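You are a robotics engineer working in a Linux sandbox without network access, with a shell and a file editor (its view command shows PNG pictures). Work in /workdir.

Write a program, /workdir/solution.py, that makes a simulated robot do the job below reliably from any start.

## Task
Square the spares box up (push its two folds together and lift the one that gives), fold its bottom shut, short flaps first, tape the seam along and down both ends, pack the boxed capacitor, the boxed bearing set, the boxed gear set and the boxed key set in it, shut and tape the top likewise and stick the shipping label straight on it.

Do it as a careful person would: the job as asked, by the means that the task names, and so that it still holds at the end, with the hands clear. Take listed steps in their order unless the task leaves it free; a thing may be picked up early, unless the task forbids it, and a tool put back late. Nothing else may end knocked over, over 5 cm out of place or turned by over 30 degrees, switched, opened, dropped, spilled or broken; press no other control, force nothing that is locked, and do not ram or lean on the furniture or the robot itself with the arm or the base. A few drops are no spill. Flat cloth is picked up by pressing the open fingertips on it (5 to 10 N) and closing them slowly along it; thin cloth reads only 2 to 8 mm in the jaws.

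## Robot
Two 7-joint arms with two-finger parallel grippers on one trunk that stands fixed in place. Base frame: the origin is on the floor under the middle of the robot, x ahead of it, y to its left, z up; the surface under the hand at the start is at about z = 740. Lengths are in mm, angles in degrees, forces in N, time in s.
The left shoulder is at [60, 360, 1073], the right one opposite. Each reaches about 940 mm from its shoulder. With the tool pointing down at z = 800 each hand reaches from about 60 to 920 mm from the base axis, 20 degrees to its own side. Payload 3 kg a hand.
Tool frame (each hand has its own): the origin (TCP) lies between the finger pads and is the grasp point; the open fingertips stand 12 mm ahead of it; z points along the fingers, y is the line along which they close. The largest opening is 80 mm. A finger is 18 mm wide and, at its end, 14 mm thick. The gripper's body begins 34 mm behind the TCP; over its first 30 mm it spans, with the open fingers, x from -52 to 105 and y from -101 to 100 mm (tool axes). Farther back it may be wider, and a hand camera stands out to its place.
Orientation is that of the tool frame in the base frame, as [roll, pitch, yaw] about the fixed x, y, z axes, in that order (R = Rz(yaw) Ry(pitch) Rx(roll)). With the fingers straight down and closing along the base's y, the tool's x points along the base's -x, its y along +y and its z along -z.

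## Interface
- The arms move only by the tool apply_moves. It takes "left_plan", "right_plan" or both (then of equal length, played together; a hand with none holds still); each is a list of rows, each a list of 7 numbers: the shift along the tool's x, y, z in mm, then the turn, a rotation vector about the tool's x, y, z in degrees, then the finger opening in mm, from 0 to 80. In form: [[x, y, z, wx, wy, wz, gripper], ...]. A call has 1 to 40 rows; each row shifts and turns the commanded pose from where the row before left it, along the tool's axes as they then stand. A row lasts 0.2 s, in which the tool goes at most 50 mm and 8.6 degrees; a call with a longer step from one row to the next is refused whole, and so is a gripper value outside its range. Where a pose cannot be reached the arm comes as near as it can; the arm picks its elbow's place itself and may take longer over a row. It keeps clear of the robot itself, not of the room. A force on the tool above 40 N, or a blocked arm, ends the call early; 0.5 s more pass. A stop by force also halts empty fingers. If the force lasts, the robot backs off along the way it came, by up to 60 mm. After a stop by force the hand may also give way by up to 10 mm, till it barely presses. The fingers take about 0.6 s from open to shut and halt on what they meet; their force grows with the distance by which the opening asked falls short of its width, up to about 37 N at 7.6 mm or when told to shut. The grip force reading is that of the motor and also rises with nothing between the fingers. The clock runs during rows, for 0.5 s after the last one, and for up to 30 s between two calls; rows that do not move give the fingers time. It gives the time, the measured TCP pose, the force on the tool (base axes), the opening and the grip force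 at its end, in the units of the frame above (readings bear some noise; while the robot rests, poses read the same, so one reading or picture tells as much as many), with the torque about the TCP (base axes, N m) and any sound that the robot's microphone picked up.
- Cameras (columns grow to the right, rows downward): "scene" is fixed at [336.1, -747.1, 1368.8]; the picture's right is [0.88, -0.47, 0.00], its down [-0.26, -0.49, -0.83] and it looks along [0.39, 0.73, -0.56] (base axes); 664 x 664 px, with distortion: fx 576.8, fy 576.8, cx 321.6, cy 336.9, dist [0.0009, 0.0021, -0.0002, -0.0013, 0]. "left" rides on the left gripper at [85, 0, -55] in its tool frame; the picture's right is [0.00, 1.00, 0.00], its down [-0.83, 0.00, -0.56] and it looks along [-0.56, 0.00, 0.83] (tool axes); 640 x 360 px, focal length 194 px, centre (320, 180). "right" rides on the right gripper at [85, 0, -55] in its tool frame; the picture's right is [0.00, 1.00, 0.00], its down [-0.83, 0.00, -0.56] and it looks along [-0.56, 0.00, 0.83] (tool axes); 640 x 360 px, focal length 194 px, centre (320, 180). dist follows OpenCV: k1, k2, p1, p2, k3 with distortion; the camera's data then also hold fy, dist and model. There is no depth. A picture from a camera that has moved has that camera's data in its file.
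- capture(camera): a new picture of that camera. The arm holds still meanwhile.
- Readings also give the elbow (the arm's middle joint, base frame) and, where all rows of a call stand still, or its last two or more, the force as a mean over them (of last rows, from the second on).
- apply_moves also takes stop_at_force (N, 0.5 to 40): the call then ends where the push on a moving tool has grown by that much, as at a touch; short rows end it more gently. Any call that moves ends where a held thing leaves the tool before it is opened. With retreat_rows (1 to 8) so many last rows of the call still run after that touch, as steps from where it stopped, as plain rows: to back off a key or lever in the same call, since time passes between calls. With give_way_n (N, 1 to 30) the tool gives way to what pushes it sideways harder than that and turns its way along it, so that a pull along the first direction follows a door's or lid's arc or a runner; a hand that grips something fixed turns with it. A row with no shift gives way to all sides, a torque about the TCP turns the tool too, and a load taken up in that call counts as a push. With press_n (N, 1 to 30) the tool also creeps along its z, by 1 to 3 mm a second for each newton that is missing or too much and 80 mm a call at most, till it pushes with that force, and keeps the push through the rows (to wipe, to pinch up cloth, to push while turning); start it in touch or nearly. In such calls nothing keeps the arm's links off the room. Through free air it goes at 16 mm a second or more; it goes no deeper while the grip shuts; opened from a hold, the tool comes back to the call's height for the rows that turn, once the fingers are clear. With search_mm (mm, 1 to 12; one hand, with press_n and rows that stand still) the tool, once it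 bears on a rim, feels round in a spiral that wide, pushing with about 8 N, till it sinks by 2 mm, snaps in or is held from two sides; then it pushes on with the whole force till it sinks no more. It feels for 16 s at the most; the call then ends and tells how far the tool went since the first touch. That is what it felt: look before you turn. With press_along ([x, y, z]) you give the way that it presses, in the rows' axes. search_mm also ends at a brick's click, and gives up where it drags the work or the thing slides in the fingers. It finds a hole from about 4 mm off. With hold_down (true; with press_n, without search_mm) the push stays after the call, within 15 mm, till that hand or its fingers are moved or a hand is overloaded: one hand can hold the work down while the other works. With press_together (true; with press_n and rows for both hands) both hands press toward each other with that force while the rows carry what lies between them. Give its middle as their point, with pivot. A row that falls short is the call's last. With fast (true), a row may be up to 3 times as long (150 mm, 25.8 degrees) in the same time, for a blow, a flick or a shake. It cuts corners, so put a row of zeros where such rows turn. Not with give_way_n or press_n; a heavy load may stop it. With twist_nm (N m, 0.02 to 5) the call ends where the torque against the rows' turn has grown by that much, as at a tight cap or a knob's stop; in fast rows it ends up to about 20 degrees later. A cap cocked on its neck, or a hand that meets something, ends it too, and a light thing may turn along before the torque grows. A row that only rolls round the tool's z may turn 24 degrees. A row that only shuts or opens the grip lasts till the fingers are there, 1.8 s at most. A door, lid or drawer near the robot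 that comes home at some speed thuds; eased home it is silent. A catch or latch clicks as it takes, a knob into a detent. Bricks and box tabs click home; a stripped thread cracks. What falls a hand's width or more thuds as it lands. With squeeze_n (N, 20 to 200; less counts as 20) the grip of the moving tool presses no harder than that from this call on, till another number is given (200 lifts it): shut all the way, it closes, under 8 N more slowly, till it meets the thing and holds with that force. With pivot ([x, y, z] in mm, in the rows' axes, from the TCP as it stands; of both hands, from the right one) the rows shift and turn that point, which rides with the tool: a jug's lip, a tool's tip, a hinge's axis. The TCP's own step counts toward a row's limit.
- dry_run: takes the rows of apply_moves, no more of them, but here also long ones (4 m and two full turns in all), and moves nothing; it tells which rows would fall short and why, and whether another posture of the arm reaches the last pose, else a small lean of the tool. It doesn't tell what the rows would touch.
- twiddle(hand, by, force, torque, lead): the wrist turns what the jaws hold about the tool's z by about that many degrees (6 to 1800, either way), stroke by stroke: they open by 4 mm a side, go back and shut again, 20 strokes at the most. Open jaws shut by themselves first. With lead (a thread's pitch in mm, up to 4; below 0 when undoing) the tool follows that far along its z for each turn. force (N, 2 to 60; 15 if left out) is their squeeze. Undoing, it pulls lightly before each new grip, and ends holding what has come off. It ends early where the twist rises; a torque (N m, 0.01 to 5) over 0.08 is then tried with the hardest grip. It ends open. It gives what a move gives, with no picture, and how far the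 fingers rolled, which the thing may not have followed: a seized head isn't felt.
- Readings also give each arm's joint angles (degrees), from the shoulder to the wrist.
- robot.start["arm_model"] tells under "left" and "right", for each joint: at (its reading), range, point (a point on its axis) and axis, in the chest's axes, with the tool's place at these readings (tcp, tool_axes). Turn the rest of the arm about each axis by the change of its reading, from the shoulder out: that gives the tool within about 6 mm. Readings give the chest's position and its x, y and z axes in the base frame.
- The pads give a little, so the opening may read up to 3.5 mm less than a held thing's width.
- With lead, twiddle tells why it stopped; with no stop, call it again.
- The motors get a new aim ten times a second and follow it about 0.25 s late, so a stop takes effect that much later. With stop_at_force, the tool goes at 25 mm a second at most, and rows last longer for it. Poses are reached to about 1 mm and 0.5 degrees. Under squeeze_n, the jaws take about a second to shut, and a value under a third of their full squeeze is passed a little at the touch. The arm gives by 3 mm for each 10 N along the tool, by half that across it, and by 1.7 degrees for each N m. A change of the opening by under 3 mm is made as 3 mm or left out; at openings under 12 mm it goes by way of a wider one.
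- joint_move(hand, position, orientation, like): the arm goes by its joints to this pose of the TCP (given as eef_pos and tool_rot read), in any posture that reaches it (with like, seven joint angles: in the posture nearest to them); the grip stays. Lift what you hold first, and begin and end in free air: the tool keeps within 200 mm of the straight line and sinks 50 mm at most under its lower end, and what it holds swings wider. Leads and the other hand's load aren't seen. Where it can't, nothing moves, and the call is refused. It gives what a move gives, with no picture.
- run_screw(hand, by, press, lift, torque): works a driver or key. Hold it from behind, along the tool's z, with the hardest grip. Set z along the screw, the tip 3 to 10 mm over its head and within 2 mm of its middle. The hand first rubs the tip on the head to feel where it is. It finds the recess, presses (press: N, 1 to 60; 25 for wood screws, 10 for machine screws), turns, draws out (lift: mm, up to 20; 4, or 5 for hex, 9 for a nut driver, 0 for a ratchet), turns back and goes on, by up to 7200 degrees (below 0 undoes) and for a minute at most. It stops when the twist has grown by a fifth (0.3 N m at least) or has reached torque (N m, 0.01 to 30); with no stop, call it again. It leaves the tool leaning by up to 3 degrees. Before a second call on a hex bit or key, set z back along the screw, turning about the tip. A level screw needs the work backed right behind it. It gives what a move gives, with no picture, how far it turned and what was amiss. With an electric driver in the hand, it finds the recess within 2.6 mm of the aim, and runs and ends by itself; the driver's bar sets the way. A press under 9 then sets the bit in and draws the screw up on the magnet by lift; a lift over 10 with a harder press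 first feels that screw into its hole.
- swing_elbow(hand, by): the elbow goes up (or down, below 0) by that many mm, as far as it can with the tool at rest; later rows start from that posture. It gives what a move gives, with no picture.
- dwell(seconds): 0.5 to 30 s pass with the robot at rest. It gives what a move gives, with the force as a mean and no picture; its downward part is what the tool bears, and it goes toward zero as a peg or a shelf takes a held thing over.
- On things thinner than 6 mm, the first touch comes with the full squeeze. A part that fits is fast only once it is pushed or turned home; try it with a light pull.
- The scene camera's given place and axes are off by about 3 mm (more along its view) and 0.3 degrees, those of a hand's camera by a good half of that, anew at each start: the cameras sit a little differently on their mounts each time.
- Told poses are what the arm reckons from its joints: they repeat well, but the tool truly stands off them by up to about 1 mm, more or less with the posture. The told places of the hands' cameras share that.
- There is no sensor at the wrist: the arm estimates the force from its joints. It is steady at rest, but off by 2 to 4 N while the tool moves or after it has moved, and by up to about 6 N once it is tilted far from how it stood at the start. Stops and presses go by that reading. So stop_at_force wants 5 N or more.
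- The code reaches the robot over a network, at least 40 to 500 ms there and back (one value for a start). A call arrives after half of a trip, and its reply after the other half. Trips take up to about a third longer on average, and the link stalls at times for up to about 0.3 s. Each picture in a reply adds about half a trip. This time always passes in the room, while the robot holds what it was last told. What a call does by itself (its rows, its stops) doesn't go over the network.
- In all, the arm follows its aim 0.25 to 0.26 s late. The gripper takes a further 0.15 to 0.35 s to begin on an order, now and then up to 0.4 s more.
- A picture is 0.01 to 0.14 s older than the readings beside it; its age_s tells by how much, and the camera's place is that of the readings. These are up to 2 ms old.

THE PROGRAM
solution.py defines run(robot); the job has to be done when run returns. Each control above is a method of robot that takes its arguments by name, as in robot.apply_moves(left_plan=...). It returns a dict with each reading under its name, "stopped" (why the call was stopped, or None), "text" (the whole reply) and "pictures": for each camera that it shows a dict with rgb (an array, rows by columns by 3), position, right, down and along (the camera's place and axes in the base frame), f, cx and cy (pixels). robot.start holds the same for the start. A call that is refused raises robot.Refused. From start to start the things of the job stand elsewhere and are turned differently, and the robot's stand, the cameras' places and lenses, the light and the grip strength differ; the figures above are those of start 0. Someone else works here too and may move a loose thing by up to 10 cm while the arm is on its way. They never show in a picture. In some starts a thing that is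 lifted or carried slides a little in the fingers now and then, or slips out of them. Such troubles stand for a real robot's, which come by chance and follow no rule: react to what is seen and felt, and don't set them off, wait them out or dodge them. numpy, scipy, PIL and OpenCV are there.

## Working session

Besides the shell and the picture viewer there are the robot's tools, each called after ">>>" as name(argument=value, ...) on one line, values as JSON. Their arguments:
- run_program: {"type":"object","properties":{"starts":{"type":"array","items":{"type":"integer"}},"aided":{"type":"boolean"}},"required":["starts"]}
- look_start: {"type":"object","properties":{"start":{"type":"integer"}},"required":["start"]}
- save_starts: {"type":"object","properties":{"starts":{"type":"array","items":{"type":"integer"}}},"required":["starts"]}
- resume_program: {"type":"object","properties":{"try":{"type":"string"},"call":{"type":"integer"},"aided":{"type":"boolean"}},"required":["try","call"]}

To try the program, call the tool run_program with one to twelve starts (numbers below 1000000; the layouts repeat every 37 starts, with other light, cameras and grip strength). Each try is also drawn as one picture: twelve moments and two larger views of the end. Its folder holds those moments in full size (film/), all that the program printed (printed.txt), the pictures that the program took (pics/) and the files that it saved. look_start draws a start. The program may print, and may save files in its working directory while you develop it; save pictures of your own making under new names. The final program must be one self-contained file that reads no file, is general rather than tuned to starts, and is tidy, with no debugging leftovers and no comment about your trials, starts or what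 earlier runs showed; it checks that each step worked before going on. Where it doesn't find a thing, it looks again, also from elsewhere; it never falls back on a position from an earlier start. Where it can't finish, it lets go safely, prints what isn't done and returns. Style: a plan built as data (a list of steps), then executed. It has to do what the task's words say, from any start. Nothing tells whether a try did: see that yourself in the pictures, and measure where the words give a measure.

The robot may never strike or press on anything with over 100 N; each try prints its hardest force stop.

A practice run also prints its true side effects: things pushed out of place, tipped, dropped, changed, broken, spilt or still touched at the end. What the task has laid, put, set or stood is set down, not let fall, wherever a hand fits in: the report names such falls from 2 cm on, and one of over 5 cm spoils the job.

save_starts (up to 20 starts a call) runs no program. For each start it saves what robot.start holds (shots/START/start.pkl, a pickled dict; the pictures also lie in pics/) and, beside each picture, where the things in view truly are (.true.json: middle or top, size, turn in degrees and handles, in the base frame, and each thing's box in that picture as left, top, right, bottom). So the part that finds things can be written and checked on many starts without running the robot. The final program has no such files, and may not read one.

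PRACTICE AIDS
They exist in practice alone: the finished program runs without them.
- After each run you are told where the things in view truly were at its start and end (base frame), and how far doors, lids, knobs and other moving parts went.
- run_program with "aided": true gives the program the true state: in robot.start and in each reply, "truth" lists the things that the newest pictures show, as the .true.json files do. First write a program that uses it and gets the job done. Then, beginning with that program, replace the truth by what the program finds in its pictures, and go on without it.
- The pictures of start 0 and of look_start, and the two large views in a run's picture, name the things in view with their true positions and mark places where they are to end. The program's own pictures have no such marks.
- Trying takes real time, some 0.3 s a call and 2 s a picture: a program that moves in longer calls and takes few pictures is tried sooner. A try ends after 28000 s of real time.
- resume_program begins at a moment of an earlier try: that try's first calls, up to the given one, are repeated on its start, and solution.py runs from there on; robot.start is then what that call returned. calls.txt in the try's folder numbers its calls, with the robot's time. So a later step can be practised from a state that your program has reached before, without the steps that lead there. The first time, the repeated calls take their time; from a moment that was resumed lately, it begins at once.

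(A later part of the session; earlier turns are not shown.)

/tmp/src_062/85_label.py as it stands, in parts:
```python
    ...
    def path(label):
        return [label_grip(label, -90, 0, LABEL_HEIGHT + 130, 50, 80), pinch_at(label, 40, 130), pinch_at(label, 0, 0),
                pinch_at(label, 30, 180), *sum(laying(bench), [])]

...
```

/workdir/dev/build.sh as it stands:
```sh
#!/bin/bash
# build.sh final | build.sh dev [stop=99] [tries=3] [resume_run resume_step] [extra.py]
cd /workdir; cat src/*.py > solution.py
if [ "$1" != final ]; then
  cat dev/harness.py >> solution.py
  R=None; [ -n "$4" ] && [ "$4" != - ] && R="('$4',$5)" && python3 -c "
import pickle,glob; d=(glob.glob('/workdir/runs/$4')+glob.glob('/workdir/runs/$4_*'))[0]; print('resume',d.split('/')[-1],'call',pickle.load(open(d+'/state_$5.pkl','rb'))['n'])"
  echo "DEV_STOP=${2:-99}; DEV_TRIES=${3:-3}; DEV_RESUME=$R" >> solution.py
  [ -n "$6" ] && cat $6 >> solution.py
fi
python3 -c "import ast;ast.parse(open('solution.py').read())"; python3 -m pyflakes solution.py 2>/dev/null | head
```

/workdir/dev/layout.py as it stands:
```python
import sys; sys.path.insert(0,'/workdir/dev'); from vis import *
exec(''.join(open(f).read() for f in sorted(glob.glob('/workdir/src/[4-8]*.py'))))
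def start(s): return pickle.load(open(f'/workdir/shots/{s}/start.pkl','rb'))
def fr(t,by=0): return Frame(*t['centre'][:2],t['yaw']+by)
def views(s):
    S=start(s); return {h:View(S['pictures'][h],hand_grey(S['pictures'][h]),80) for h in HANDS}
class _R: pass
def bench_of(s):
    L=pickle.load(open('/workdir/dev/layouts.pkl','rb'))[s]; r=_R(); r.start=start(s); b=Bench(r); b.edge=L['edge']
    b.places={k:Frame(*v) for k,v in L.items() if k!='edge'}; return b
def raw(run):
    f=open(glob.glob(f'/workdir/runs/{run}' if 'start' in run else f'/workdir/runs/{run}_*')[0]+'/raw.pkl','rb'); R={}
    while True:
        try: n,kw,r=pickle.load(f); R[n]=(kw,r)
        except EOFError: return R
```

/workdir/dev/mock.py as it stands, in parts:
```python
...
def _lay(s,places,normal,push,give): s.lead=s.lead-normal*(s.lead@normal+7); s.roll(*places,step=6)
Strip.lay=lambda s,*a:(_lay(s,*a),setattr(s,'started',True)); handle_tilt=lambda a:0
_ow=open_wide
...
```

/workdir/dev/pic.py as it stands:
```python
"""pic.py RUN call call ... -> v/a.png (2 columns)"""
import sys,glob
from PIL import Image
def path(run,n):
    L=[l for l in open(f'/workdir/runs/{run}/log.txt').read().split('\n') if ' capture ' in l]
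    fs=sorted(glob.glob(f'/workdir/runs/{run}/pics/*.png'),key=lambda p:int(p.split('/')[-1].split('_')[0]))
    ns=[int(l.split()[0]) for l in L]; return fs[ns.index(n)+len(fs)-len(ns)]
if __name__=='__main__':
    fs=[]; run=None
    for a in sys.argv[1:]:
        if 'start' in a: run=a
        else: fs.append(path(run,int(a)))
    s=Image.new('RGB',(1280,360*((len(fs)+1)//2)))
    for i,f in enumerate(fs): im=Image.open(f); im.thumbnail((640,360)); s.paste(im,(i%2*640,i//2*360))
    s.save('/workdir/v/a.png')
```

```bash
cd /workdir && grep -n "handle_tilt" dev/*.py | cut -c1-160; sed -i 's/handle_tilt *= *lambda *\([a-z_]*\) *: *0/handle_pixels=lambda \1:80/; s/handle_tilt/handle_pixels/g' dev/mock.py; grep -n "handle_pixels" dev/mock.py | cut -c1-200
```

```text
dev/mock.py:98:Strip.lay=lambda s,*a:(_lay(s,*a),setattr(s,'started',True)); handle_tilt=lambda a:0
98:Strip.lay=lambda s,*a:(_lay(s,*a),setattr(s,'started',True)); handle_pixels=lambda a:80
```

```bash
cd /workdir && OMP_NUM_THREADS=1 timeout 500 python3 dev/mock.py 3 2>&1 | tail -2 | cut -c1-200; dev/build.sh dev; cat dev/ev.sh
```

```text
3 [2, 4, 8, 10, 10, 11, 11, 12, 14, 17, 21, 23] 2912 13
body 2 l:travel<stand_box n1 83@3
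#!/bin/bash
# ev.sh run: notable events
for d in /workdir/runs/$1*; do echo "--- $(basename $d)"; grep -v "heard: rip$" $d/log.txt | grep "STOP\|REFUSED\|heard\|^==" | grep -v "put_back.*as much as\|lower_part.*as much as" | sed -E 's/apply_moves //; s/ +/ /g; s/\[ /[/g; s/; the commanded pose.*//; s/\| l .* STOP stopped/STOP/' | awk '/^==/{h=$0; next}{if(h){print h; h=""}; print}' | cut -c1-170; done
```

>>> run_program(starts=[13,0,1,2,3,6,7,8], aided=true)

```text
start 13: the program ran to its end; ended at 671 s after 303 calls; force stops 0; side effects: none; picture: runs/066_start13/film.png
truly, at the start (base frame, mm): spares box middle [525.0, -120.0, 742.0], turned -90.0 degrees; boxed capacitor middle [696.0, 230.0, 767.0], turned 147.0 degrees; spares box inside top [480.0, -120.0, 818.0], turned -90.0 degrees; boxed bearing set middle [610.0, 286.0, 766.0], turned 152.0 degrees; boxed gear set middle [641.0, 141.0, 769.0], turned 142.0 degrees; boxed key set middle [551.0, 188.0, 765.0], turned 159.0 degrees; shipping label middle [749.0, -345.0, 815.0], turned -90.0 degrees; spares box back wall middle [525.0, -270.0, 751.0], turned to 178.0 degrees (shut 90.0, open 0.0); spares box right wall middle [525.0, -305.0, 744.0], turned to 2.0 degrees (shut 90.0, open 0.0); spares box back top flap middle [614.0, -270.0, 751.0], turned to 0.0 degrees (shut 90.0, open 0.0); spares box right top flap middle [610.0, -305.0, 744.0], turned to -0.0 degrees (shut 90.0, open 0.0); spares box back bottom flap middle [436.0, -270.0, 751.0], turned to 0.0 degrees (shut 90.0, open 0.0); spares box right bottom flap middle [440.0, -305.0, 744.0], turned to -0.0 degrees (shut 90.0, open 0.0); red tape gun middle [536.0, -489.0, 769.0], turned 0.0 degrees; label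 feeder middle [775.0, -345.0, 777.0], turned -90.0 degrees; spares box front top flap middle [614.0, -120.0, 742.0], turned to 0.0 degrees (shut 90.0, open 0.0)
truly, at the end (base frame, mm): spares box middle [616.0, -226.0, 866.0], turned -16.0 degrees; boxed capacitor middle [696.0, 230.0, 767.0], turned 147.0 degrees; spares box inside top [638.0, -152.0, 911.0], turned -16.0 degrees; boxed bearing set middle [610.0, 286.0, 766.0], turned 152.0 degrees; boxed gear set middle [641.0, 141.0, 769.0], turned 142.0 degrees; boxed key set middle [551.0, 188.0, 765.0], turned 159.0 degrees; shipping label middle [749.0, -345.0, 815.0], turned -90.0 degrees; spares box left bottom flap middle [567.0, -131.0, 913.0], turned to 89.7 degrees (shut 90.0, open 0.0); spares box left wall middle [530.0, -121.0, 866.0], turned to 90.4 degrees (shut 90.0, open 0.0); spares box back bottom flap middle [648.0, -115.0, 917.0], turned to 90.0 degrees (shut 90.0, open 0.0); spares box front bottom flap middle [627.0, -189.0, 917.0], turned to 89.5 degrees (shut 90.0, open 0.0); spares box back wall middle [658.0, -78.0, 866.0], turned to 89.6 degrees (shut 90.0, open 0.0); spares box left top flap middle [530.0, -121.0, 782.0], turned to 0.0 degrees (shut 90.0, open 0.0); spares box front top flap middle [617.0, -225.0, 778.0], turned to 1.4 degrees (shut 90.0, open 0.0); red tape gun middle [545.0, -498.0, 769.0], turned 1.0 degrees; spares box right top flap middle [745.0, -183.0, 782.0], turned to 0.0 degrees (shut 90.0, open 0.0)
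truly, parts that move: spares box back wall turns from 90 (shut) to 0 (open) degrees: 178 at the start, 45.8 to 178 on the way, 89.6 at the end; spares box right wall turns from 90 (shut) to 0 (open) degrees: 2 at the start, 2 to 134.2 on the way, 90.4 at the end; spares box back top flap turns from 90 (shut) to 0 (open) degrees: 0 at the start, 0 to 5.3 on the way, 0.4 at the end; spares box right top flap turns from 90 (shut) to 0 (open) degrees: -0 at the start, -0 to -0 on the way, 0 at the end; spares box back bottom flap turns from 90 (shut) to 0 (open) degrees: 0 at the start, -8.3 to 90.1 on the way, 90 at the end; spares box right bottom flap turns from 90 (shut) to 0 (open) degrees: -0 at the start, -0.7 to 114.8 on the way, 89.7 at the end; spares box front top flap turns from 90 (shut) to 0 (open) degrees: 0 at the start, -0.6 to 6.5 on the way, 1.4 at the end; spares box front bottom flap turns from 90 (shut) to 0 (open) degrees: 0 at the start, -0.4 to 90.3 on the way, 89.5 at the end
FAILED 8@88 tape the botto t670 e[ 2.1 2.6 -1.7] [92 90 86 93]/90.4 [90 90 90 90]

start 0: the program ran to its end; ended at 797 s after 348 calls; force stops 0; side effects: order keys was dropped, not set down; boxed key set was let fall 7 cm into its place; picture: runs/066_start0/film.png
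truly, at the start (base frame, mm): spares box middle [595.0, -113.0, 742.0], turned 119.0 degrees; boxed capacitor middle [606.0, 237.0, 767.0], turned -20.0 degrees; spares box inside top [634.0, -92.0, 818.0], turned 119.0 degrees; boxed bearing set middle [702.0, 201.0, 766.0], turned -15.0 degrees; boxed gear set middle [640.0, 336.0, 769.0], turned -25.0 degrees; boxed key set middle [739.0, 310.0, 765.0], turned -9.0 degrees; shipping label middle [811.0, -333.0, 815.0], turned -80.0 degrees; picking board middle [671.0, 274.0, 746.0], turned -18.0 degrees; spares box left top flap middle [537.0, -185.0, 748.0], turned to 0.0 degrees (shut 90.0, open 0.0); spares box left wall middle [612.0, -144.0, 748.0], turned to 2.0 degrees (shut 90.0, open 0.0); spares box back bottom flap middle [601.0, 61.0, 751.0], turned to 0.0 degrees (shut 90.0, open 0.0); spares box front top flap middle [517.0, -156.0, 742.0], turned to 0.0 degrees (shut 90.0, open 0.0); spares box right wall middle [506.0, 49.0, 744.0], turned to 2.0 degrees (shut 90.0, open 0.0); spares box back wall middle [523.0, 18.0, 751.0], turned to 178.0 degrees (shut 90.0, open 0.0); spares box left bottom flap middle [686.0, -103.0, 748.0], turned to 0.0 degrees (shut 90.0, open 0.0); spares box front bottom flap middle [673.0, -71.0, 742.0], turned to 0.0 degrees (shut 90.0, open 0.0)
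truly, at the end (base frame, mm): spares box middle [493.0, -217.0, 792.0], turned 150.0 degrees; boxed capacitor middle [571.0, -130.0, 761.0], turned 59.0 degrees; spares box inside top [532.0, -151.0, 748.0], turned 150.0 degrees; boxed bearing set middle [534.0, -190.0, 760.0], turned -121.0 degrees; boxed gear set middle [528.0, -103.0, 763.0], turned 60.0 degrees; boxed key set middle [589.0, 299.0, 765.0], turned -95.0 degrees; shipping label middle [811.0, -333.0, 815.0], turned -80.0 degrees; spares box front top flap middle [483.0, -235.0, 875.0], turned to -32.2 degrees (shut 90.0, open 0.0); spares box back top flap middle [581.0, -67.0, 875.0], turned to -32.7 degrees (shut 90.0, open 0.0); spares box right top flap middle [435.0, -94.0, 877.0], turned to -1.4 degrees (shut 90.0, open 0.0); spares box left top flap middle [629.0, -207.0, 877.0], turned to 0.0 degrees (shut 90.0, open 0.0); spares box back wall middle [571.0, -85.0, 792.0], turned to 89.9 degrees (shut 90.0, open 0.0); spares box right wall middle [436.0, -94.0, 792.0], turned to 90.1 degrees (shut 90.0, open 0.0); spares box left wall middle [629.0, -207.0, 792.0], turned to 90.1 degrees (shut 90.0, open 0.0); spares box right bottom flap middle [468.0, -114.0, 745.0], turned to 89.8 degrees (shut 90.0, open 0.0); spares box front bottom flap middle [512.0, -184.0, 742.0], turned to 90.0 degrees (shut 90.0, open 0.0)
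truly, parts that move: spares box left top flap turns from 90 (shut) to 0 (open) degrees: 0 at the start, 0 to 0 on the way, 0 at the end; spares box left wall turns from 90 (shut) to 0 (open) degrees: 2 at the start, 2 to 134.3 on the way, 90.1 at the end; spares box back bottom flap turns from 90 (shut) to 0 (open) degrees: 0 at the start, -9.1 to 90.3 on the way, 90.1 at the end; spares box front top flap turns from 90 (shut) to 0 (open) degrees: 0 at the start, -61.4 to 6.4 on the way, -32.2 at the end; spares box right wall turns from 90 (shut) to 0 (open) degrees: 2 at the start, 2 to 134.3 on the way, 90.1 at the end; spares box back wall turns from 90 (shut) to 0 (open) degrees: 178 at the start, 45.7 to 178 on the way, 89.9 at the end; spares box left bottom flap turns from 90 (shut) to 0 (open) degrees: 0 at the start, -2.5 to 114.5 on the way, 89.8 at the end; spares box front bottom flap turns from 90 (shut) to 0 (open) degrees: 0 at the start, -0.4 to 90.3 on the way, 90 at the end
pack the key set: the left arm stopped (stopped (left hand): the held thing left the tool; the commanded pose is now the measured one)
pack the key set: the key set is not to be seen
pack the key set: the left arm stopped (stopped (left hand): the held thing left the tool; the commanded pose is now the measured one)
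   refused joint_move it found no way there; nothing moved
FAILED 15@265 pack the key s t797 e[-1.5 0.2 -1. ] [ 91  0 -31 -33]/90.1 [0 -1 -32 -33]

start 1: the program ran to its end; ended at 1098 s after 436 calls; force stops 0; side effects: none; picture: runs/066_start1/film.png
truly, at the start (base frame, mm): spares box middle [675.0, 30.0, 742.0], turned -90.0 degrees; boxed capacitor middle [818.0, 405.0, 767.0], turned -174.0 degrees; spares box inside top [630.0, 30.0, 818.0], turned -90.0 degrees; boxed bearing set middle [717.0, 395.0, 766.0], turned -169.0 degrees; boxed gear set middle [832.0, 301.0, 769.0], turned -179.0 degrees; boxed key set middle [732.0, 281.0, 765.0], turned -162.0 degrees; shipping label middle [899.0, -195.0, 815.0], turned -90.0 degrees; spares box back bottom flap middle [586.0, -120.0, 751.0], turned to 0.0 degrees (shut 90.0, open 0.0); spares box right bottom flap middle [590.0, -155.0, 744.0], turned to -0.0 degrees (shut 90.0, open 0.0); spares box back wall middle [675.0, -120.0, 751.0], turned to 178.0 degrees (shut 90.0, open 0.0); spares box right wall middle [675.0, -155.0, 744.0], turned to 2.0 degrees (shut 90.0, open 0.0); spares box front bottom flap middle [586.0, 30.0, 742.0], turned to 0.0 degrees (shut 90.0, open 0.0); spares box left bottom flap middle [590.0, 65.0, 748.0], turned to 0.0 degrees (shut 90.0, open 0.0); spares box back top flap middle [764.0, -120.0, 751.0], turned to 0.0 degrees (shut 90.0, open 0.0); picking board middle [777.0, 343.0, 746.0], turned -171.0 degrees; spares box right top flap middle [760.0, -155.0, 744.0], turned to -0.0 degrees (shut 90.0, open 0.0)
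truly, at the end (base frame, mm): spares box middle [608.0, -12.0, 792.0], turned 178.0 degrees; shipping label middle [606.0, 33.0, 845.0], turned -92.0 degrees; spares box front top flap middle [609.0, 26.0, 843.0], turned to 90.3 degrees (shut 90.0, open 0.0); spares box back top flap middle [610.0, 104.0, 843.0], turned to 90.2 degrees (shut 90.0, open 0.0); spares box right top flap middle [536.0, 67.0, 839.0], turned to 89.9 degrees (shut 90.0, open 0.0); spares box left top flap middle [683.0, 63.0, 839.0], turned to 89.9 degrees (shut 90.0, open 0.0); spares box back wall middle [611.0, 142.0, 792.0], turned to 90.6 degrees (shut 90.0, open 0.0); spares box right wall middle [498.0, 68.0, 792.0], turned to 89.4 degrees (shut 90.0, open 0.0); spares box left wall middle [721.0, 62.0, 792.0], turned to 89.4 degrees (shut 90.0, open 0.0); spares box front bottom flap middle [609.0, 26.0, 742.0], turned to 90.0 degrees (shut 90.0, open 0.0); picking board middle [777.0, 343.0, 746.0], turned -171.0 degrees
truly, parts that move: spares box back bottom flap turns from 90 (shut) to 0 (open) degrees: 0 at the start, -8.4 to 90.3 on the way, 90 at the end; spares box right bottom flap turns from 90 (shut) to 0 (open) degrees: -0 at the start, -2.1 to 114.4 on the way, 89.7 at the end; spares box back wall turns from 90 (shut) to 0 (open) degrees: 178 at the start, 45.5 to 178 on the way, 90.6 at the end; spares box right wall turns from 90 (shut) to 0 (open) degrees: 2 at the start, 2 to 134.5 on the way, 89.4 at the end; spares box front bottom flap turns from 90 (shut) to 0 (open) degrees: 0 at the start, -0.5 to 90.3 on the way, 90 at the end; spares box left bottom flap turns from 90 (shut) to 0 (open) degrees: 0 at the start, -1.8 to 114.9 on the way, 89.7 at the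 end; spares box back top flap turns from 90 (shut) to 0 (open) degrees: 0 at the start, -60.7 to 90.3 on the way, 90.2 at the end; spares box right top flap turns from 90 (shut) to 0 (open) degrees: -0 at the start, -0.7 to 114.3 on the way, 89.9 at the end
end 24@415 stick the labe t1097 e[-1.2 -0.1 0.5] [91 90 78 79]/89.4 [90 90 90 90]

start 2: the program ran to its end; ended at 983 s after 439 calls; force stops 0; side effects: none; picture: runs/066_start2/film.png
truly, at the start (base frame, mm): spares box middle [658.0, -131.0, 742.0], turned -93.0 degrees; boxed capacitor middle [580.0, 218.0, 767.0], turned -47.0 degrees; spares box inside top [613.0, -128.0, 818.0], turned -93.0 degrees; boxed bearing set middle [649.0, 143.0, 766.0], turned -42.0 degrees; boxed gear set middle [655.0, 292.0, 769.0], turned -52.0 degrees; boxed key set middle [731.0, 223.0, 765.0], turned -36.0 degrees; shipping label middle [886.0, -375.0, 815.0], turned -103.0 degrees; picking board middle [654.0, 222.0, 746.0], turned -45.0 degrees; spares box back wall middle [651.0, -280.0, 751.0], turned to 178.0 degrees (shut 90.0, open 0.0); spares box back bottom flap middle [562.0, -276.0, 751.0], turned to 0.0 degrees (shut 90.0, open 0.0); spares box right wall middle [649.0, -316.0, 744.0], turned to 2.0 degrees (shut 90.0, open 0.0); spares box back top flap middle [740.0, -284.0, 751.0], turned to 0.0 degrees (shut 90.0, open 0.0); spares box right bottom flap middle [564.0, -311.0, 744.0], turned to -0.0 degrees (shut 90.0, open 0.0); spares box right top flap middle [734.0, -319.0, 744.0], turned to -0.0 degrees (shut 90.0, open 0.0); spares box left wall middle [660.0, -95.0, 748.0], turned to 2.0 degrees (shut 90.0, open 0.0); spares box front bottom flap middle [569.0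, -126.0, 742.0], turned to 0.0 degrees (shut 90.0, open 0.0)
truly, at the end (base frame, mm): spares box middle [601.0, -146.0, 792.0], turned 178.0 degrees; shipping label middle [600.0, -99.0, 845.0], turned -93.0 degrees; spares box front top flap middle [602.0, -108.0, 843.0], turned to 90.2 degrees (shut 90.0, open 0.0); spares box back top flap middle [605.0, -31.0, 843.0], turned to 90.2 degrees (shut 90.0, open 0.0); spares box right top flap middle [530.0, -66.0, 839.0], turned to 89.9 degrees (shut 90.0, open 0.0); spares box left top flap middle [677.0, -72.0, 839.0], turned to 89.9 degrees (shut 90.0, open 0.0); spares box back wall middle [607.0, 8.0, 792.0], turned to 90.1 degrees (shut 90.0, open 0.0); spares box right wall middle [492.0, -64.0, 792.0], turned to 89.9 degrees (shut 90.0, open 0.0); spares box left wall middle [715.0, -74.0, 792.0], turned to 89.9 degrees (shut 90.0, open 0.0); picking board middle [654.0, 222.0, 746.0], turned -45.0 degrees
truly, parts that move: spares box back wall turns from 90 (shut) to 0 (open) degrees: 178 at the start, 45.5 to 178 on the way, 90.1 at the end; spares box back bottom flap turns from 90 (shut) to 0 (open) degrees: 0 at the start, -9.3 to 90.2 on the way, 90 at the end; spares box right wall turns from 90 (shut) to 0 (open) degrees: 2 at the start, 2 to 134.5 on the way, 89.9 at the end; spares box back top flap turns from 90 (shut) to 0 (open) degrees: 0 at the start, -60.8 to 90.3 on the way, 90.2 at the end; spares box right bottom flap turns from 90 (shut) to 0 (open) degrees: -0 at the start, -1.7 to 114.7 on the way, 89.7 at the end; spares box right top flap turns from 90 (shut) to 0 (open) degrees: -0 at the start, -1.5 to 116.2 on the way, 89.9 at the end; spares box left wall turns from 90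 (shut) to 0 (open) degrees: 2 at the start, 2 to 134.5 on the way, 89.9 at the end; spares box front bottom flap turns from 90 (shut) to 0 (open) degrees: 0 at the start, -0.6 to 90.3 on the way, 90 at the end
end 24@418 stick the labe t982 e[-2.4 1. -0.6] [90 90 81 81]/89.9 [90 90 90 90]

start 3: the program ran to its end; ended at 499 s after 224 calls; force stops 0; side effects: none; picture: runs/066_start3/film.png
truly, at the start (base frame, mm): spares box middle [630.0, -22.0, 742.0], turned -76.0 degrees; boxed capacitor middle [620.0, 260.0, 767.0], turned -27.0 degrees; spares box inside top [586.0, -33.0, 818.0], turned -76.0 degrees; boxed bearing set middle [711.0, 214.0, 766.0], turned -21.0 degrees; boxed gear set middle [664.0, 356.0, 769.0], turned -32.0 degrees; boxed key set middle [760.0, 318.0, 765.0], turned -15.0 degrees; shipping label middle [812.0, -330.0, 815.0], turned -53.0 degrees; spares box back bottom flap middle [580.0, -189.0, 751.0], turned to 0.0 degrees (shut 90.0, open 0.0); spares box back wall middle [666.0, -167.0, 751.0], turned to 178.0 degrees (shut 90.0, open 0.0); spares box front bottom flap middle [544.0, -44.0, 742.0], turned to 0.0 degrees (shut 90.0, open 0.0); spares box right bottom flap middle [593.0, -222.0, 744.0], turned to -0.0 degrees (shut 90.0, open 0.0); spares box left bottom flap middle [539.0, -9.0, 748.0], turned to 0.0 degrees (shut 90.0, open 0.0); spares box right wall middle [675.0, -202.0, 744.0], turned to 2.0 degrees (shut 90.0, open 0.0); spares box left wall middle [621.0, 12.0, 748.0], turned to 2.0 degrees (shut 90.0, open 0.0); spares box back top flap middle [753.0, -146.0, 751.0], turned to 0.0 degrees (shut 90.0, open 0.0); spares box right top flap middle [757.0, -181.0, 744.0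], turned to -0.0 degrees (shut 90.0, open 0.0)
truly, at the end (base frame, mm): spares box middle [525.0, -65.0, 792.0], turned 150.0 degrees; boxed capacitor middle [620.0, 260.0, 767.0], turned -27.0 degrees; spares box inside top [563.0, 2.0, 748.0], turned 150.0 degrees; boxed bearing set middle [711.0, 214.0, 766.0], turned -21.0 degrees; boxed gear set middle [664.0, 356.0, 769.0], turned -32.0 degrees; boxed key set middle [760.0, 318.0, 765.0], turned -15.0 degrees; shipping label middle [812.0, -330.0, 815.0], turned -53.0 degrees; spares box front top flap middle [514.0, -82.0, 875.0], turned to -32.5 degrees (shut 90.0, open 0.0); spares box back top flap middle [613.0, 85.0, 875.0], turned to -32.0 degrees (shut 90.0, open 0.0); spares box right top flap middle [467.0, 58.0, 877.0], turned to -0.0 degrees (shut 90.0, open 0.0); spares box left top flap middle [660.0, -55.0, 877.0], turned to 0.0 degrees (shut 90.0, open 0.0); spares box back wall middle [602.0, 68.0, 792.0], turned to 90.0 degrees (shut 90.0, open 0.0); spares box right wall middle [467.0, 58.0, 792.0], turned to 90.0 degrees (shut 90.0, open 0.0); spares box left wall middle [660.0, -55.0, 792.0], turned to 90.0 degrees (shut 90.0, open 0.0); spares box right bottom flap middle [500.0, 39.0, 746.0], turned to 89.8 degrees (shut 90.0, open 0.0); spares box front bottom flap middle [544.0, -32.0, 742.0], turned to 90.1 degrees (shut 90.0, open 0.0)
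truly, parts that move: spares box back bottom flap turns from 90 (shut) to 0 (open) degrees: 0 at the start, -9.3 to 90.3 on the way, 90.1 at the end; spares box back wall turns from 90 (shut) to 0 (open) degrees: 178 at the start, 45.1 to 178 on the way, 90 at the end; spares box front bottom flap turns from 90 (shut) to 0 (open) degrees: 0 at the start, -0.5 to 90.3 on the way, 90.1 at the end; spares box right bottom flap turns from 90 (shut) to 0 (open) degrees: -0 at the start, -1.8 to 115.2 on the way, 89.8 at the end; spares box left bottom flap turns from 90 (shut) to 0 (open) degrees: 0 at the start, -1.6 to 114.5 on the way, 89.8 at the end; spares box right wall turns from 90 (shut) to 0 (open) degrees: 2 at the start, 2 to 134.9 on the way, 90 at the end; spares box left wall turns from 90 (shut) to 0 (open) degrees: 2 at the start, 2 to 134.9 on the way, 90 at the end; spares box back top flap turns from 90 (shut) to 0 (open) degrees: 0 at the start, -61.2 to 4.8 on the way, -32 at the end
FAILED 11@179 open it wide t498 e[-3.4 -0.7 -0.8] [ 92  2 -20 -35]/90.0 [0 0 -32 -32]

start 6: the program ran to its end; ended at 1150 s after 508 calls; force stops 0; side effects: none; picture: runs/066_start6/film.png
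truly, at the start (base frame, mm): spares box middle [674.0, -85.0, 742.0], turned -104.0 degrees; boxed capacitor middle [772.0, 351.0, 767.0], turned 178.0 degrees; spares box inside top [631.0, -74.0, 818.0], turned -104.0 degrees; boxed bearing set middle [669.0, 354.0, 766.0], turned -176.0 degrees; boxed gear set middle [771.0, 246.0, 769.0], turned 173.0 degrees; boxed key set middle [670.0, 239.0, 765.0], turned -170.0 degrees; shipping label middle [903.0, -286.0, 815.0], turned -81.0 degrees; spares box back bottom flap middle [551.0, -208.0, 751.0], turned to 0.0 degrees (shut 90.0, open 0.0); spares box right bottom flap middle [546.0, -243.0, 744.0], turned to -0.0 degrees (shut 90.0, open 0.0); spares box back wall middle [637.0, -230.0, 751.0], turned to 178.0 degrees (shut 90.0, open 0.0); spares box right wall middle [628.0, -264.0, 744.0], turned to 2.0 degrees (shut 90.0, open 0.0); spares box front bottom flap middle [588.0, -63.0, 742.0], turned to 0.0 degrees (shut 90.0, open 0.0); spares box left bottom flap middle [601.0, -30.0, 748.0], turned to 0.0 degrees (shut 90.0, open 0.0); picking board middle [723.0, 295.0, 746.0], turned -179.0 degrees; spares box left wall middle [683.0, -51.0, 748.0], turned to 2.0 degrees (shut 90.0, open 0.0); spares box back top flap middle [723.0, -252.0, 751.0], turned to 0.0 degrees (shut 90.0, open 0.0)
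truly, at the end (base frame, mm): spares box middle [618.0, -109.0, 792.0], turned -179.0 degrees; shipping label middle [615.0, -69.0, 845.0], turned -89.0 degrees; spares box back top flap middle [616.0, 6.0, 843.0], turned to 90.0 degrees (shut 90.0, open 0.0); spares box front top flap middle [617.0, -71.0, 843.0], turned to 90.0 degrees (shut 90.0, open 0.0); spares box right top flap middle [543.0, -34.0, 839.0], turned to 89.7 degrees (shut 90.0, open 0.0); spares box left top flap middle [690.0, -31.0, 839.0], turned to 89.7 degrees (shut 90.0, open 0.0); spares box back wall middle [615.0, 44.0, 792.0], turned to 90.1 degrees (shut 90.0, open 0.0); spares box right wall middle [505.0, -34.0, 792.0], turned to 89.9 degrees (shut 90.0, open 0.0); spares box left wall middle [729.0, -31.0, 792.0], turned to 89.9 degrees (shut 90.0, open 0.0); picking board middle [723.0, 295.0, 746.0], turned -179.0 degrees
truly, parts that move: spares box back bottom flap turns from 90 (shut) to 0 (open) degrees: 0 at the start, -7.5 to 90.1 on the way, 90 at the end; spares box right bottom flap turns from 90 (shut) to 0 (open) degrees: -0 at the start, -0.6 to 114.5 on the way, 89.7 at the end; spares box back wall turns from 90 (shut) to 0 (open) degrees: 178 at the start, 45 to 178 on the way, 90.1 at the end; spares box right wall turns from 90 (shut) to 0 (open) degrees: 2 at the start, 2 to 135 on the way, 89.9 at the end; spares box front bottom flap turns from 90 (shut) to 0 (open) degrees: 0 at the start, -0.6 to 90.3 on the way, 90 at the end; spares box left bottom flap turns from 90 (shut) to 0 (open) degrees: 0 at the start, -1.5 to 114.5 on the way, 89.7 at the end; spares box left wall turns from 90 (shut) to 0 (open) degrees: 2 at the start, 2 to 135 on the way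, 89.9 at the end; spares box back top flap turns from 90 (shut) to 0 (open) degrees: 0 at the start, -61 to 90 on the way, 90 at the end
end 24@487 stick the labe t1150 e[-1.4 -0.7 0.3] [90 90 82 83]/89.9 [90 90 90 90]

start 7: the program ran to its end; ended at 1111 s after 427 calls; force stops 0; side effects: none; picture: runs/066_start7/film.png
truly, at the start (base frame, mm): spares box middle [684.0, 41.0, 742.0], turned -93.0 degrees; boxed capacitor middle [787.0, 278.0, 767.0], turned 44.0 degrees; spares box inside top [639.0, 44.0, 818.0], turned -93.0 degrees; boxed bearing set middle [861.0, 348.0, 766.0], turned 49.0 degrees; boxed gear set middle [712.0, 351.0, 769.0], turned 39.0 degrees; boxed key set middle [779.0, 429.0, 765.0], turned 55.0 degrees; shipping label middle [912.0, -171.0, 815.0], turned -116.0 degrees; spares box back bottom flap middle [586.0, -103.0, 751.0], turned to 0.0 degrees (shut 90.0, open 0.0); spares box back wall middle [675.0, -108.0, 751.0], turned to 178.0 degrees (shut 90.0, open 0.0); spares box back top flap middle [763.0, -114.0, 751.0], turned to 0.0 degrees (shut 90.0, open 0.0); spares box front bottom flap middle [595.0, 47.0, 742.0], turned to 0.0 degrees (shut 90.0, open 0.0); spares box left bottom flap middle [601.0, 82.0, 748.0], turned to 0.0 degrees (shut 90.0, open 0.0); picking board middle [781.0, 352.0, 746.0], turned 47.0 degrees; spares box left wall middle [686.0, 76.0, 748.0], turned to 2.0 degrees (shut 90.0, open 0.0); spares box front top flap middle [773.0, 36.0, 742.0], turned to 0.0 degrees (shut 90.0, open 0.0); spares box left top flap middle [771.0, 71.0, 748.0], turned to 0.0 degrees (shut 90.0, open 0.0)
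truly, at the end (base frame, mm): spares box middle [596.0, 55.0, 792.0], turned 166.0 degrees; shipping label middle [605.0, 102.0, 845.0], turned -104.0 degrees; spares box front top flap middle [605.0, 92.0, 843.0], turned to 90.2 degrees (shut 90.0, open 0.0); spares box back top flap middle [624.0, 167.0, 843.0], turned to 90.2 degrees (shut 90.0, open 0.0); spares box right top flap middle [543.0, 147.0, 839.0], turned to 89.9 degrees (shut 90.0, open 0.0); spares box left top flap middle [686.0, 111.0, 839.0], turned to 89.9 degrees (shut 90.0, open 0.0); spares box back wall middle [633.0, 204.0, 792.0], turned to 90.3 degrees (shut 90.0, open 0.0); spares box right wall middle [506.0, 157.0, 792.0], turned to 89.7 degrees (shut 90.0, open 0.0); spares box left wall middle [723.0, 101.0, 792.0], turned to 89.7 degrees (shut 90.0, open 0.0); picking board middle [781.0, 352.0, 746.0], turned 47.0 degrees
truly, parts that move: spares box back bottom flap turns from 90 (shut) to 0 (open) degrees: 0 at the start, -10.1 to 90.3 on the way, 90 at the end; spares box back wall turns from 90 (shut) to 0 (open) degrees: 178 at the start, 46.3 to 178 on the way, 90.3 at the end; spares box back top flap turns from 90 (shut) to 0 (open) degrees: 0 at the start, -61.1 to 90.3 on the way, 90.2 at the end; spares box front bottom flap turns from 90 (shut) to 0 (open) degrees: 0 at the start, -0.3 to 90.3 on the way, 90 at the end; spares box left bottom flap turns from 90 (shut) to 0 (open) degrees: 0 at the start, -3.6 to 114.7 on the way, 89.7 at the end; spares box left wall turns from 90 (shut) to 0 (open) degrees: 2 at the start, 2 to 133.7 on the way, 89.7 at the end; spares box front top flap turns from 90 (shut) to 0 (open) degrees: 0 at the start, -60.8 to 90.3 on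 the way, 90.2 at the end; spares box left top flap turns from 90 (shut) to 0 (open) degrees: 0 at the start, 0 to 114.6 on the way, 89.9 at the end
end 24@406 stick the labe t1110 e[ 1.9 2. -0.7] [90 90 83 85]/89.7 [90 90 90 90]

start 8: the program ran to its end; ended at 1192 s after 461 calls; force stops 0; side effects: boxed bearing set was let fall 3 cm into its place; picture: runs/066_start8/film.png
truly, at the start (base frame, mm): spares box middle [531.0, 21.0, 742.0], turned 9.0 degrees; boxed capacitor middle [698.0, 417.0, 767.0], turned -157.0 degrees; spares box inside top [538.0, -24.0, 818.0], turned 9.0 degrees; boxed bearing set middle [604.0, 377.0, 766.0], turned -152.0 degrees; boxed gear set middle [742.0, 321.0, 769.0], turned -162.0 degrees; boxed key set middle [652.0, 273.0, 765.0], turned -145.0 degrees; shipping label middle [790.0, -232.0, 815.0], turned -105.0 degrees; spares box front bottom flap middle [545.0, -67.0, 742.0], turned to 0.0 degrees (shut 90.0, open 0.0); spares box left bottom flap middle [509.0, -69.0, 748.0], turned to 0.0 degrees (shut 90.0, open 0.0); spares box back bottom flap middle [693.0, -45.0, 751.0], turned to 0.0 degrees (shut 90.0, open 0.0); spares box right bottom flap middle [727.0, -36.0, 744.0], turned to -0.0 degrees (shut 90.0, open 0.0); spares box left wall middle [497.0, 15.0, 748.0], turned to 2.0 degrees (shut 90.0, open 0.0); label feeder middle [815.0, -239.0, 777.0], turned -105.0 degrees; spares box back wall middle [680.0, 43.0, 751.0], turned to 178.0 degrees (shut 90.0, open 0.0); picking board middle [677.0, 346.0, 746.0], turned -154.0 degrees; spares box left top flap middle [484.0, 99.0, 748.0], turned to 0.0 degrees (shut 90.0, open 0.0)
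truly, at the end (base frame, mm): spares box middle [588.0, -13.0, 792.0], turned 176.0 degrees; shipping label middle [589.0, 32.0, 845.0], turned -94.0 degrees; spares box front top flap middle [591.0, 25.0, 843.0], turned to 90.3 degrees (shut 90.0, open 0.0); spares box back top flap middle [591.0, 103.0, 843.0], turned to 90.2 degrees (shut 90.0, open 0.0); spares box right top flap middle [517.0, 70.0, 839.0], turned to 89.9 degrees (shut 90.0, open 0.0); spares box left top flap middle [664.0, 58.0, 839.0], turned to 89.9 degrees (shut 90.0, open 0.0); spares box back wall middle [594.0, 141.0, 792.0], turned to 91.8 degrees (shut 90.0, open 0.0); spares box right wall middle [479.0, 71.0, 792.0], turned to 88.2 degrees (shut 90.0, open 0.0); spares box left wall middle [703.0, 57.0, 792.0], turned to 88.2 degrees (shut 90.0, open 0.0); spares box front bottom flap middle [591.0, 25.0, 742.0], turned to 90.0 degrees (shut 90.0, open 0.0); picking board middle [677.0, 346.0, 746.0], turned -154.0 degrees
truly, parts that move: spares box front bottom flap turns from 90 (shut) to 0 (open) degrees: 0 at the start, -0.8 to 90.3 on the way, 90 at the end; spares box left bottom flap turns from 90 (shut) to 0 (open) degrees: 0 at the start, -2.9 to 114.8 on the way, 89.7 at the end; spares box back bottom flap turns from 90 (shut) to 0 (open) degrees: 0 at the start, -6.8 to 90.2 on the way, 90 at the end; spares box right bottom flap turns from 90 (shut) to 0 (open) degrees: -0 at the start, -0.5 to 115.1 on the way, 89.7 at the end; spares box left wall turns from 90 (shut) to 0 (open) degrees: 2 at the start, 2 to 135 on the way, 88.2 at the end; spares box back wall turns from 90 (shut) to 0 (open) degrees: 178 at the start, 45 to 178 on the way, 91.8 at the end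; spares box left top flap turns from 90 (shut) to 0 (open) degrees: 0 at the start, 0 to 116 on the way, 89.9 at the end; spares box front top flap turns from 90 (shut) to 0 (open) degrees: 0 at the start, -60.8 to 90.3 on the way, 90.3 at the end
end 24@440 stick the labe t1191 e[-1.  3.4 0. ] [92 82 85 79]/88.2 [90 90 90 90]
```

```bash
cd /workdir && dev/ev.sh 066 | grep -v "heard: snap" | awk '/^==/{h=$0; next}{if(h&&$0!~/^---/){print h}; h=""; print}' | cut -c1-150 | head -70
```

```text
--- 066_start0
== 15 pack the key set
279 t644.4 joint_move swing:737<travel:769<lower_part:1687 STOP (left hand): the held thing left the tool
 >> heard: thud
336 t777.5 joint_move swing:737<travel:777<lower_part:1687 STOP (left hand): the held thing left the tool
REFUSED joint_move it found no way there; nothing moved
--- 066_start1
--- 066_start13
--- 066_start2
--- 066_start3
--- 066_start6
--- 066_start7
--- 066_start8
== 23 peel the label off
435 t1129.2 take_label:1752<outcome:1865<attempt:1876 STOP in row 4 (right hand): the held thing left the tool
```

```bash
cd /workdir && grep -E "is_taped" runs/066_start13/log.txt | grep capture | cut -c1-80; python3 dev/pic.py 066_start13 $(grep -E "capture.*is_taped" runs/066_start13/log.txt | cut -d' ' -f1 | head -4)
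```

```text
158 t363.0 capture look:669<peer:790<is_taped:1626 left
233 t520.2 capture look:669<peer:790<is_taped:1626 left
303 t670.2 capture look:669<peer:790<is_taped:1626 left
```

View /workdir/v/a.png

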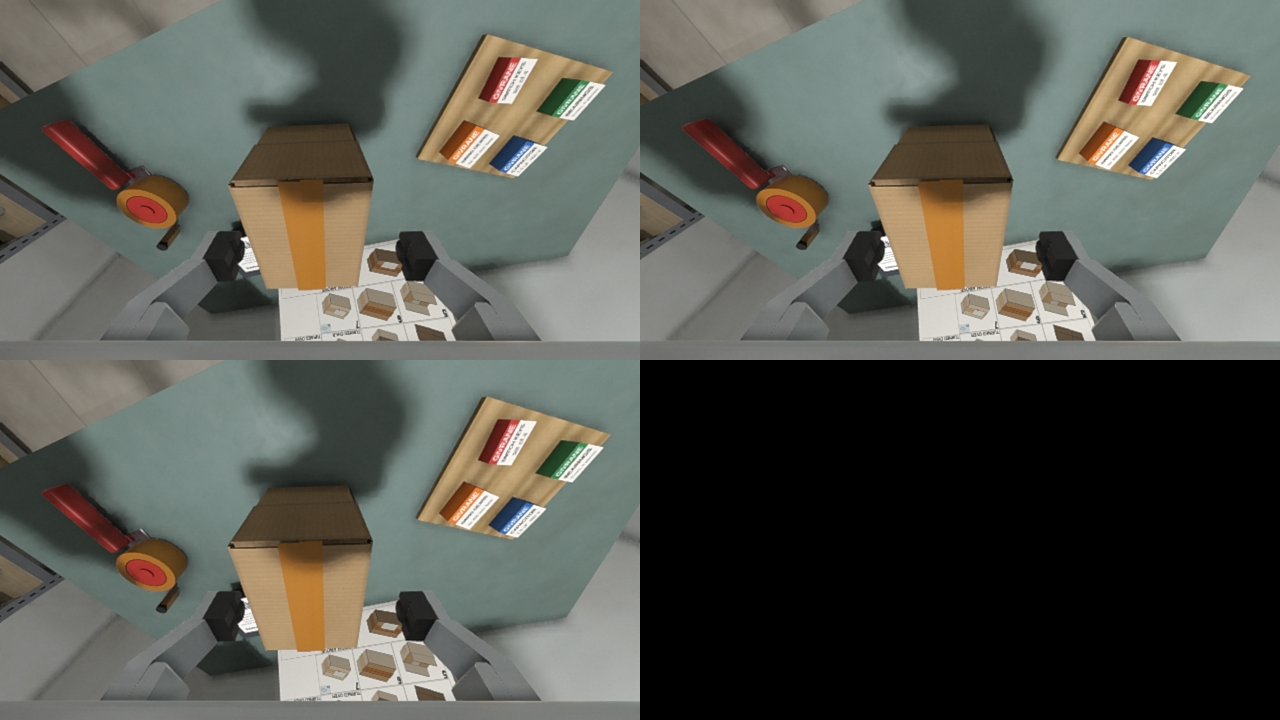

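```bash
cd /workdir && cat > dev/wall.py <<'E'
import sys; sys.path.insert(0,'/workdir/dev'); from layout import *
run=sys.argv[1]; R=raw(run); L={int(l.split()[0]):l for l in open(f'/workdir/runs/{run}/log.txt') if l[0].isdigit()}
a,b=int(sys.argv[2]),int(sys.argv[3])
for n in sorted(R):
    kw,r=R[n]
    if a<=n<=b and any(k in L[n] for k in sys.argv[4:]):
        T={t['name']:t for t in r.get('truth',[])}; t=T.get('spares box inside')
        print(n,L[n].split()[3].split('<')[1][:5],np.round(r['right_eef_pos'],1),np.round(r['right_ft_force'],1),r['right_wrist_torque'][1],r['right_width'],r.get('heard') or '',t and t.get('top',t.get('centre'))[:2])
E
python3 dev/wall.py 066_start13 88 155 near_end far_end cut
```

```text
103 hover [ 829.4 -206.2 1038. ] [ 3.9  2.3 -5.8] 0.28 22.0  None
104 lay:1 [ 820.1 -203.1 1038.3] [ 4.4  1.6 -8. ] 0.2 22.0  None
105 lay:1 [ 816.6 -202.3 1038.1] [ 5.5  1.6 -8.3] -0.21 22.0  None
106 lay:1 [ 814.2 -201.7 1038.4] [ 6.7  1.  -7.6] -0.32 22.1  None
107 lay:1 [ 811.8 -201.4 1039.3] [ 7.4  0.7 -6.5] -0.43 22.2 rip None
108 lay:1 [ 810.4 -200.9 1039.2] [ 7.9  1.6 -5.7] -0.48 22.3  None
109 lay:1 [ 809.3 -201.  1038.8] [ 8.   1.4 -5.8] -0.56 22.4  None
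110 lay:1 [ 808.  -200.2 1050.4] [ 8.3 -0.3 -8.5] -0.62 22.6 rip None
111 lay:1 [ 807.8 -200.2 1062.9] [ 7.2  1.4 -8.3] -0.59 22.6  None
112 lay:1 [ 806.1 -199.9 1063.3] [ 8.3  1.  -7.4] -0.71 22.7  None
113 lay:1 [ 805.1 -199.8 1075.6] [ 7.1  0.3 -7.7] -0.53 22.8 rip None
114 lay:1 [ 803.6 -199.4 1075.2] [ 7.6  0.  -8.1] -0.53 22.9  None
115 hover [ 789.4 -193.9 1102.7] [ 3.5  3.5 -6.3] 0.16 22.0 rip None
135 near_ [ 393.4  -73.1 1059.9] [ 4.7  2.3 -7.5] 0.26 22.0  None
136 hover [ 393.3  -72.7 1035. ] [ 2.7  2.1 -6.6] 0.34 22.0  None
137 lay:1 [ 404.5  -76.4 1035. ] [ 1.9  3.2 -7.6] 0.65 22.1  None
138 lay:1 [ 407.4  -76.9 1034.4] [-0.5  4.8 -6.2] 0.76 22.4  None
139 lay:1 [ 409.   -77.9 1023.7] [ 1.1  4.5 -5.7] 0.79 22.6  None
140 lay:1 [ 411.7  -78.3 1023.5] [-0.2  4.4 -7.4] 0.66 23.0  None
141 lay:1 [ 413.3  -79.2 1012.8] [ 0.1  3.4 -6.5] 0.75 23.3  None
142 lay:1 [ 416.1  -79.7 1002.3] [-2.   3.5 -6. ] 0.71 23.8  None
143 cut:1 [ 398.3  -74.  1002.2] [ 6.7  1.9 -7.3] 0.47 23.8  None
144 cut:1 [ 405.2  -76.3 1086.7] [ 3.9  2.4 -8.9] 0.17 23.6  None
```

```bash
cd /workdir && python3 dev/wall.py 066_start13 128 135 seam near_end | cut -c1-90; echo; grep -c "" /dev/null; n=$(grep "near_end" runs/066_start8/log.txt | head -1 | cut -d' ' -f1); python3 dev/wall.py 066_start8 $((n-3)) $((n+14)) seam near_end cut | cut -c1-90;  n=$(grep "near_end" runs/066_start2/log.txt | head -1 | cut -d' ' -f1); echo; python3 dev/wall.py 066_start2 $((n-2)) $((n+12)) seam near_end cut | cut -c1-90
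```

```text
128 lay:1 [ 563.6 -124.6 1098.6] [ 4.6  1.5 -0.1] 0.08 22.0  None
129 lay:1 [ 524.5 -112.9 1088.9] [ 4.8  1.2 -0.9] -0.21 22.0 rip None
130 lay:1 [ 524.3 -112.9 1088.8] [ 4.8  1.3 -0.8] -0.23 22.0  None
131 lay:1 [ 485.6 -101.7 1076.4] [ 4.8  2.1 -0.7] -0.32 22.0 rip None
132 lay:1 [ 449.3  -89.8 1062.1] [ 5.7  1.4 -2.5] -0.45 22.1 rip None
133 lay:1 [ 448.4  -89.8 1061.3] [4.7 2.6 0. ] -0.52 22.1  None
134 lay:1 [ 423.9  -82.3 1053.3] [ 4.9  2.3 -0.6] -0.33 22.3 rip None
135 near_ [ 393.4  -73.1 1059.9] [ 4.7  2.3 -7.5] 0.26 22.0  None

0
147 lay:1 [ 407.7  -25.5 1061.8] [ 4.5 -3.3  1.9] -0.77 21.8 rip [605.0, -33.0]
148 lay:1 [ 381.3  -25.5 1055.8] [ 2.9 -3.6 -0.1] -0.6 21.8 rip [605.0, -33.0]
149 lay:1 [ 381.4  -25.5 1055.8] [ 2.8 -3.7  0. ] -0.59 21.8  [605.0, -33.0]
150 near_ [ 349.2  -25.7 1060.5] [ 4.7 -2.4 -4.9] 0.1 21.8  [605.0, -33.0]
151 hover [ 349.3  -25.2 1035.6] [ 2.5 -3.5 -5. ] 0.11 21.8  [605.0, -33.0]
152 lay:1 [ 361.6  -25.5 1035.6] [ 2.6 -3.8 -5.1] 0.12 21.8  [605.0, -33.0]
153 lay:1 [ 364.9  -25.5 1035.7] [ 0.2 -3.9 -5.4] 0.45 21.8  [605.0, -33.0]
154 lay:1 [ 367.2  -25.  1035.3] [-1.6 -4.3 -6. ] 0.52 22.2 rip [605.0, -33.0]
155 lay:1 [ 368.1  -24.9 1024.9] [-0.9 -2.9 -5.7] 0.64 22.2  [605.0, -33.0]
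156 lay:1 [ 370.2  -25.2 1024.9] [-1.5 -3.4 -4.2] 0.72 22.6 rip [605.0, -33.0]
157 lay:1 [ 371.8  -25.3 1014.2] [-1.3 -2.6 -5.1] 0.59 22.6 rip [605.0, -33.0]
158 lay:1 [ 373.2  -25.4 1014.5] [-1.5 -3.3 -4.8] 0.6 22.9  [605.0, -33.0]
159 lay:1 [ 375.   -25.3 1002.9] [ 0.4 -3.4 -5.9] 0.62 22.9  [605.0, -33.0]
160 lay:1 [ 377.5  -25.4 1003.1] [-1.1 -4.1 -5.4] 0.63 23.3  [605.0, -33.0]
161 cut:1 [ 360.7  -25.4 1003.6] [ 3.1 -3.5 -7.2] 0.16 23.7  [606.0, -33.0]
162 cut:1 [ 362.   -25.8 1088.5] [ 3.1 -3.8 -5.9] 0.1 23.3  [606.0, -33.0]
163 tape_ [ 362.7  -25.7 1158.4] [ 3.1 -3.5 -5.9] 0.08 23.3 snap [606.0, -33.0]
164 tape_ [ 363.2  -25.6 1158.1] [ 3.4 -4.3 -5.9] 0.08 23.3  [605.0, -32.0]

138 lay:1 [ 452.3 -139.7 1066.4] [-1.7  1.9  3.9] -0.62 21.8 rip [652.0, -163.0]
139 lay:1 [ 426.5 -136.5 1059.4] [-0.9  0.6  5.7] -0.57 21.8 rip [652.0, -163.0]
140 near_ [ 394.9 -133.6 1067.6] [ 0.2  1.2 -1.8] 0.05 22.1  [652.0, -163.0]
141 hover [ 394.4 -134.1 1042.5] [-2.   0.2 -2.3] 0.03 22.1  [652.0, -163.0]
142 lay:1 [ 406.5 -134.6 1042. ] [-1.5  1.8 -1.8] 0.12 22.1  [652.0, -163.0]
143 lay:1 [ 409.5 -134.6 1042.7] [-6.5  0.2 -1.9] 0.58 22.1 rip [652.0, -163.0]
144 lay:1 [ 410.2 -134.8 1031.5] [-6.5  1.4 -1.4] 0.59 22.1  [652.0, -163.0]
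145 lay:1 [ 411.  -135.  1020.9] [-6.7 -0.3 -1.2] 0.76 22.1 rip [653.0, -163.0]
146 lay:1 [ 411.5 -134.8 1009.7] [-7.   0.7 -1.8] 0.69 22.1 rip [653.0, -163.0]
147 cut:1 [ 392.7 -133.2 1010.6] [-0.8 -1.  -1.2] 0.1 22.1  [653.0, -163.0]
148 cut:1 [ 406.5 -134.9 1087.7] [-1.7 -0.5 -3. ] 0.13 22.1  [653.0, -163.0]
149 tape_ [ 407.  -135.  1157.9] [-2.5 -0.2 -1.5] -0.01 22.1 snap [653.0, -163.0]
150 tape_ [ 407.5 -134.8 1157.5] [-3.   0.4 -0.4] 0.17 22.1  [653.0, -163.0]
151 tape_ [ 678.8 -464.9 1059. ] [-2.6  1.6 -1.4] 0.18 22.1  [653.0, -163.0]
152 tape_ [ 589.  -496.6  917.8] [ 1.   1.9 -1.9] 0.24 22.1  [653.0, -163.0]
```

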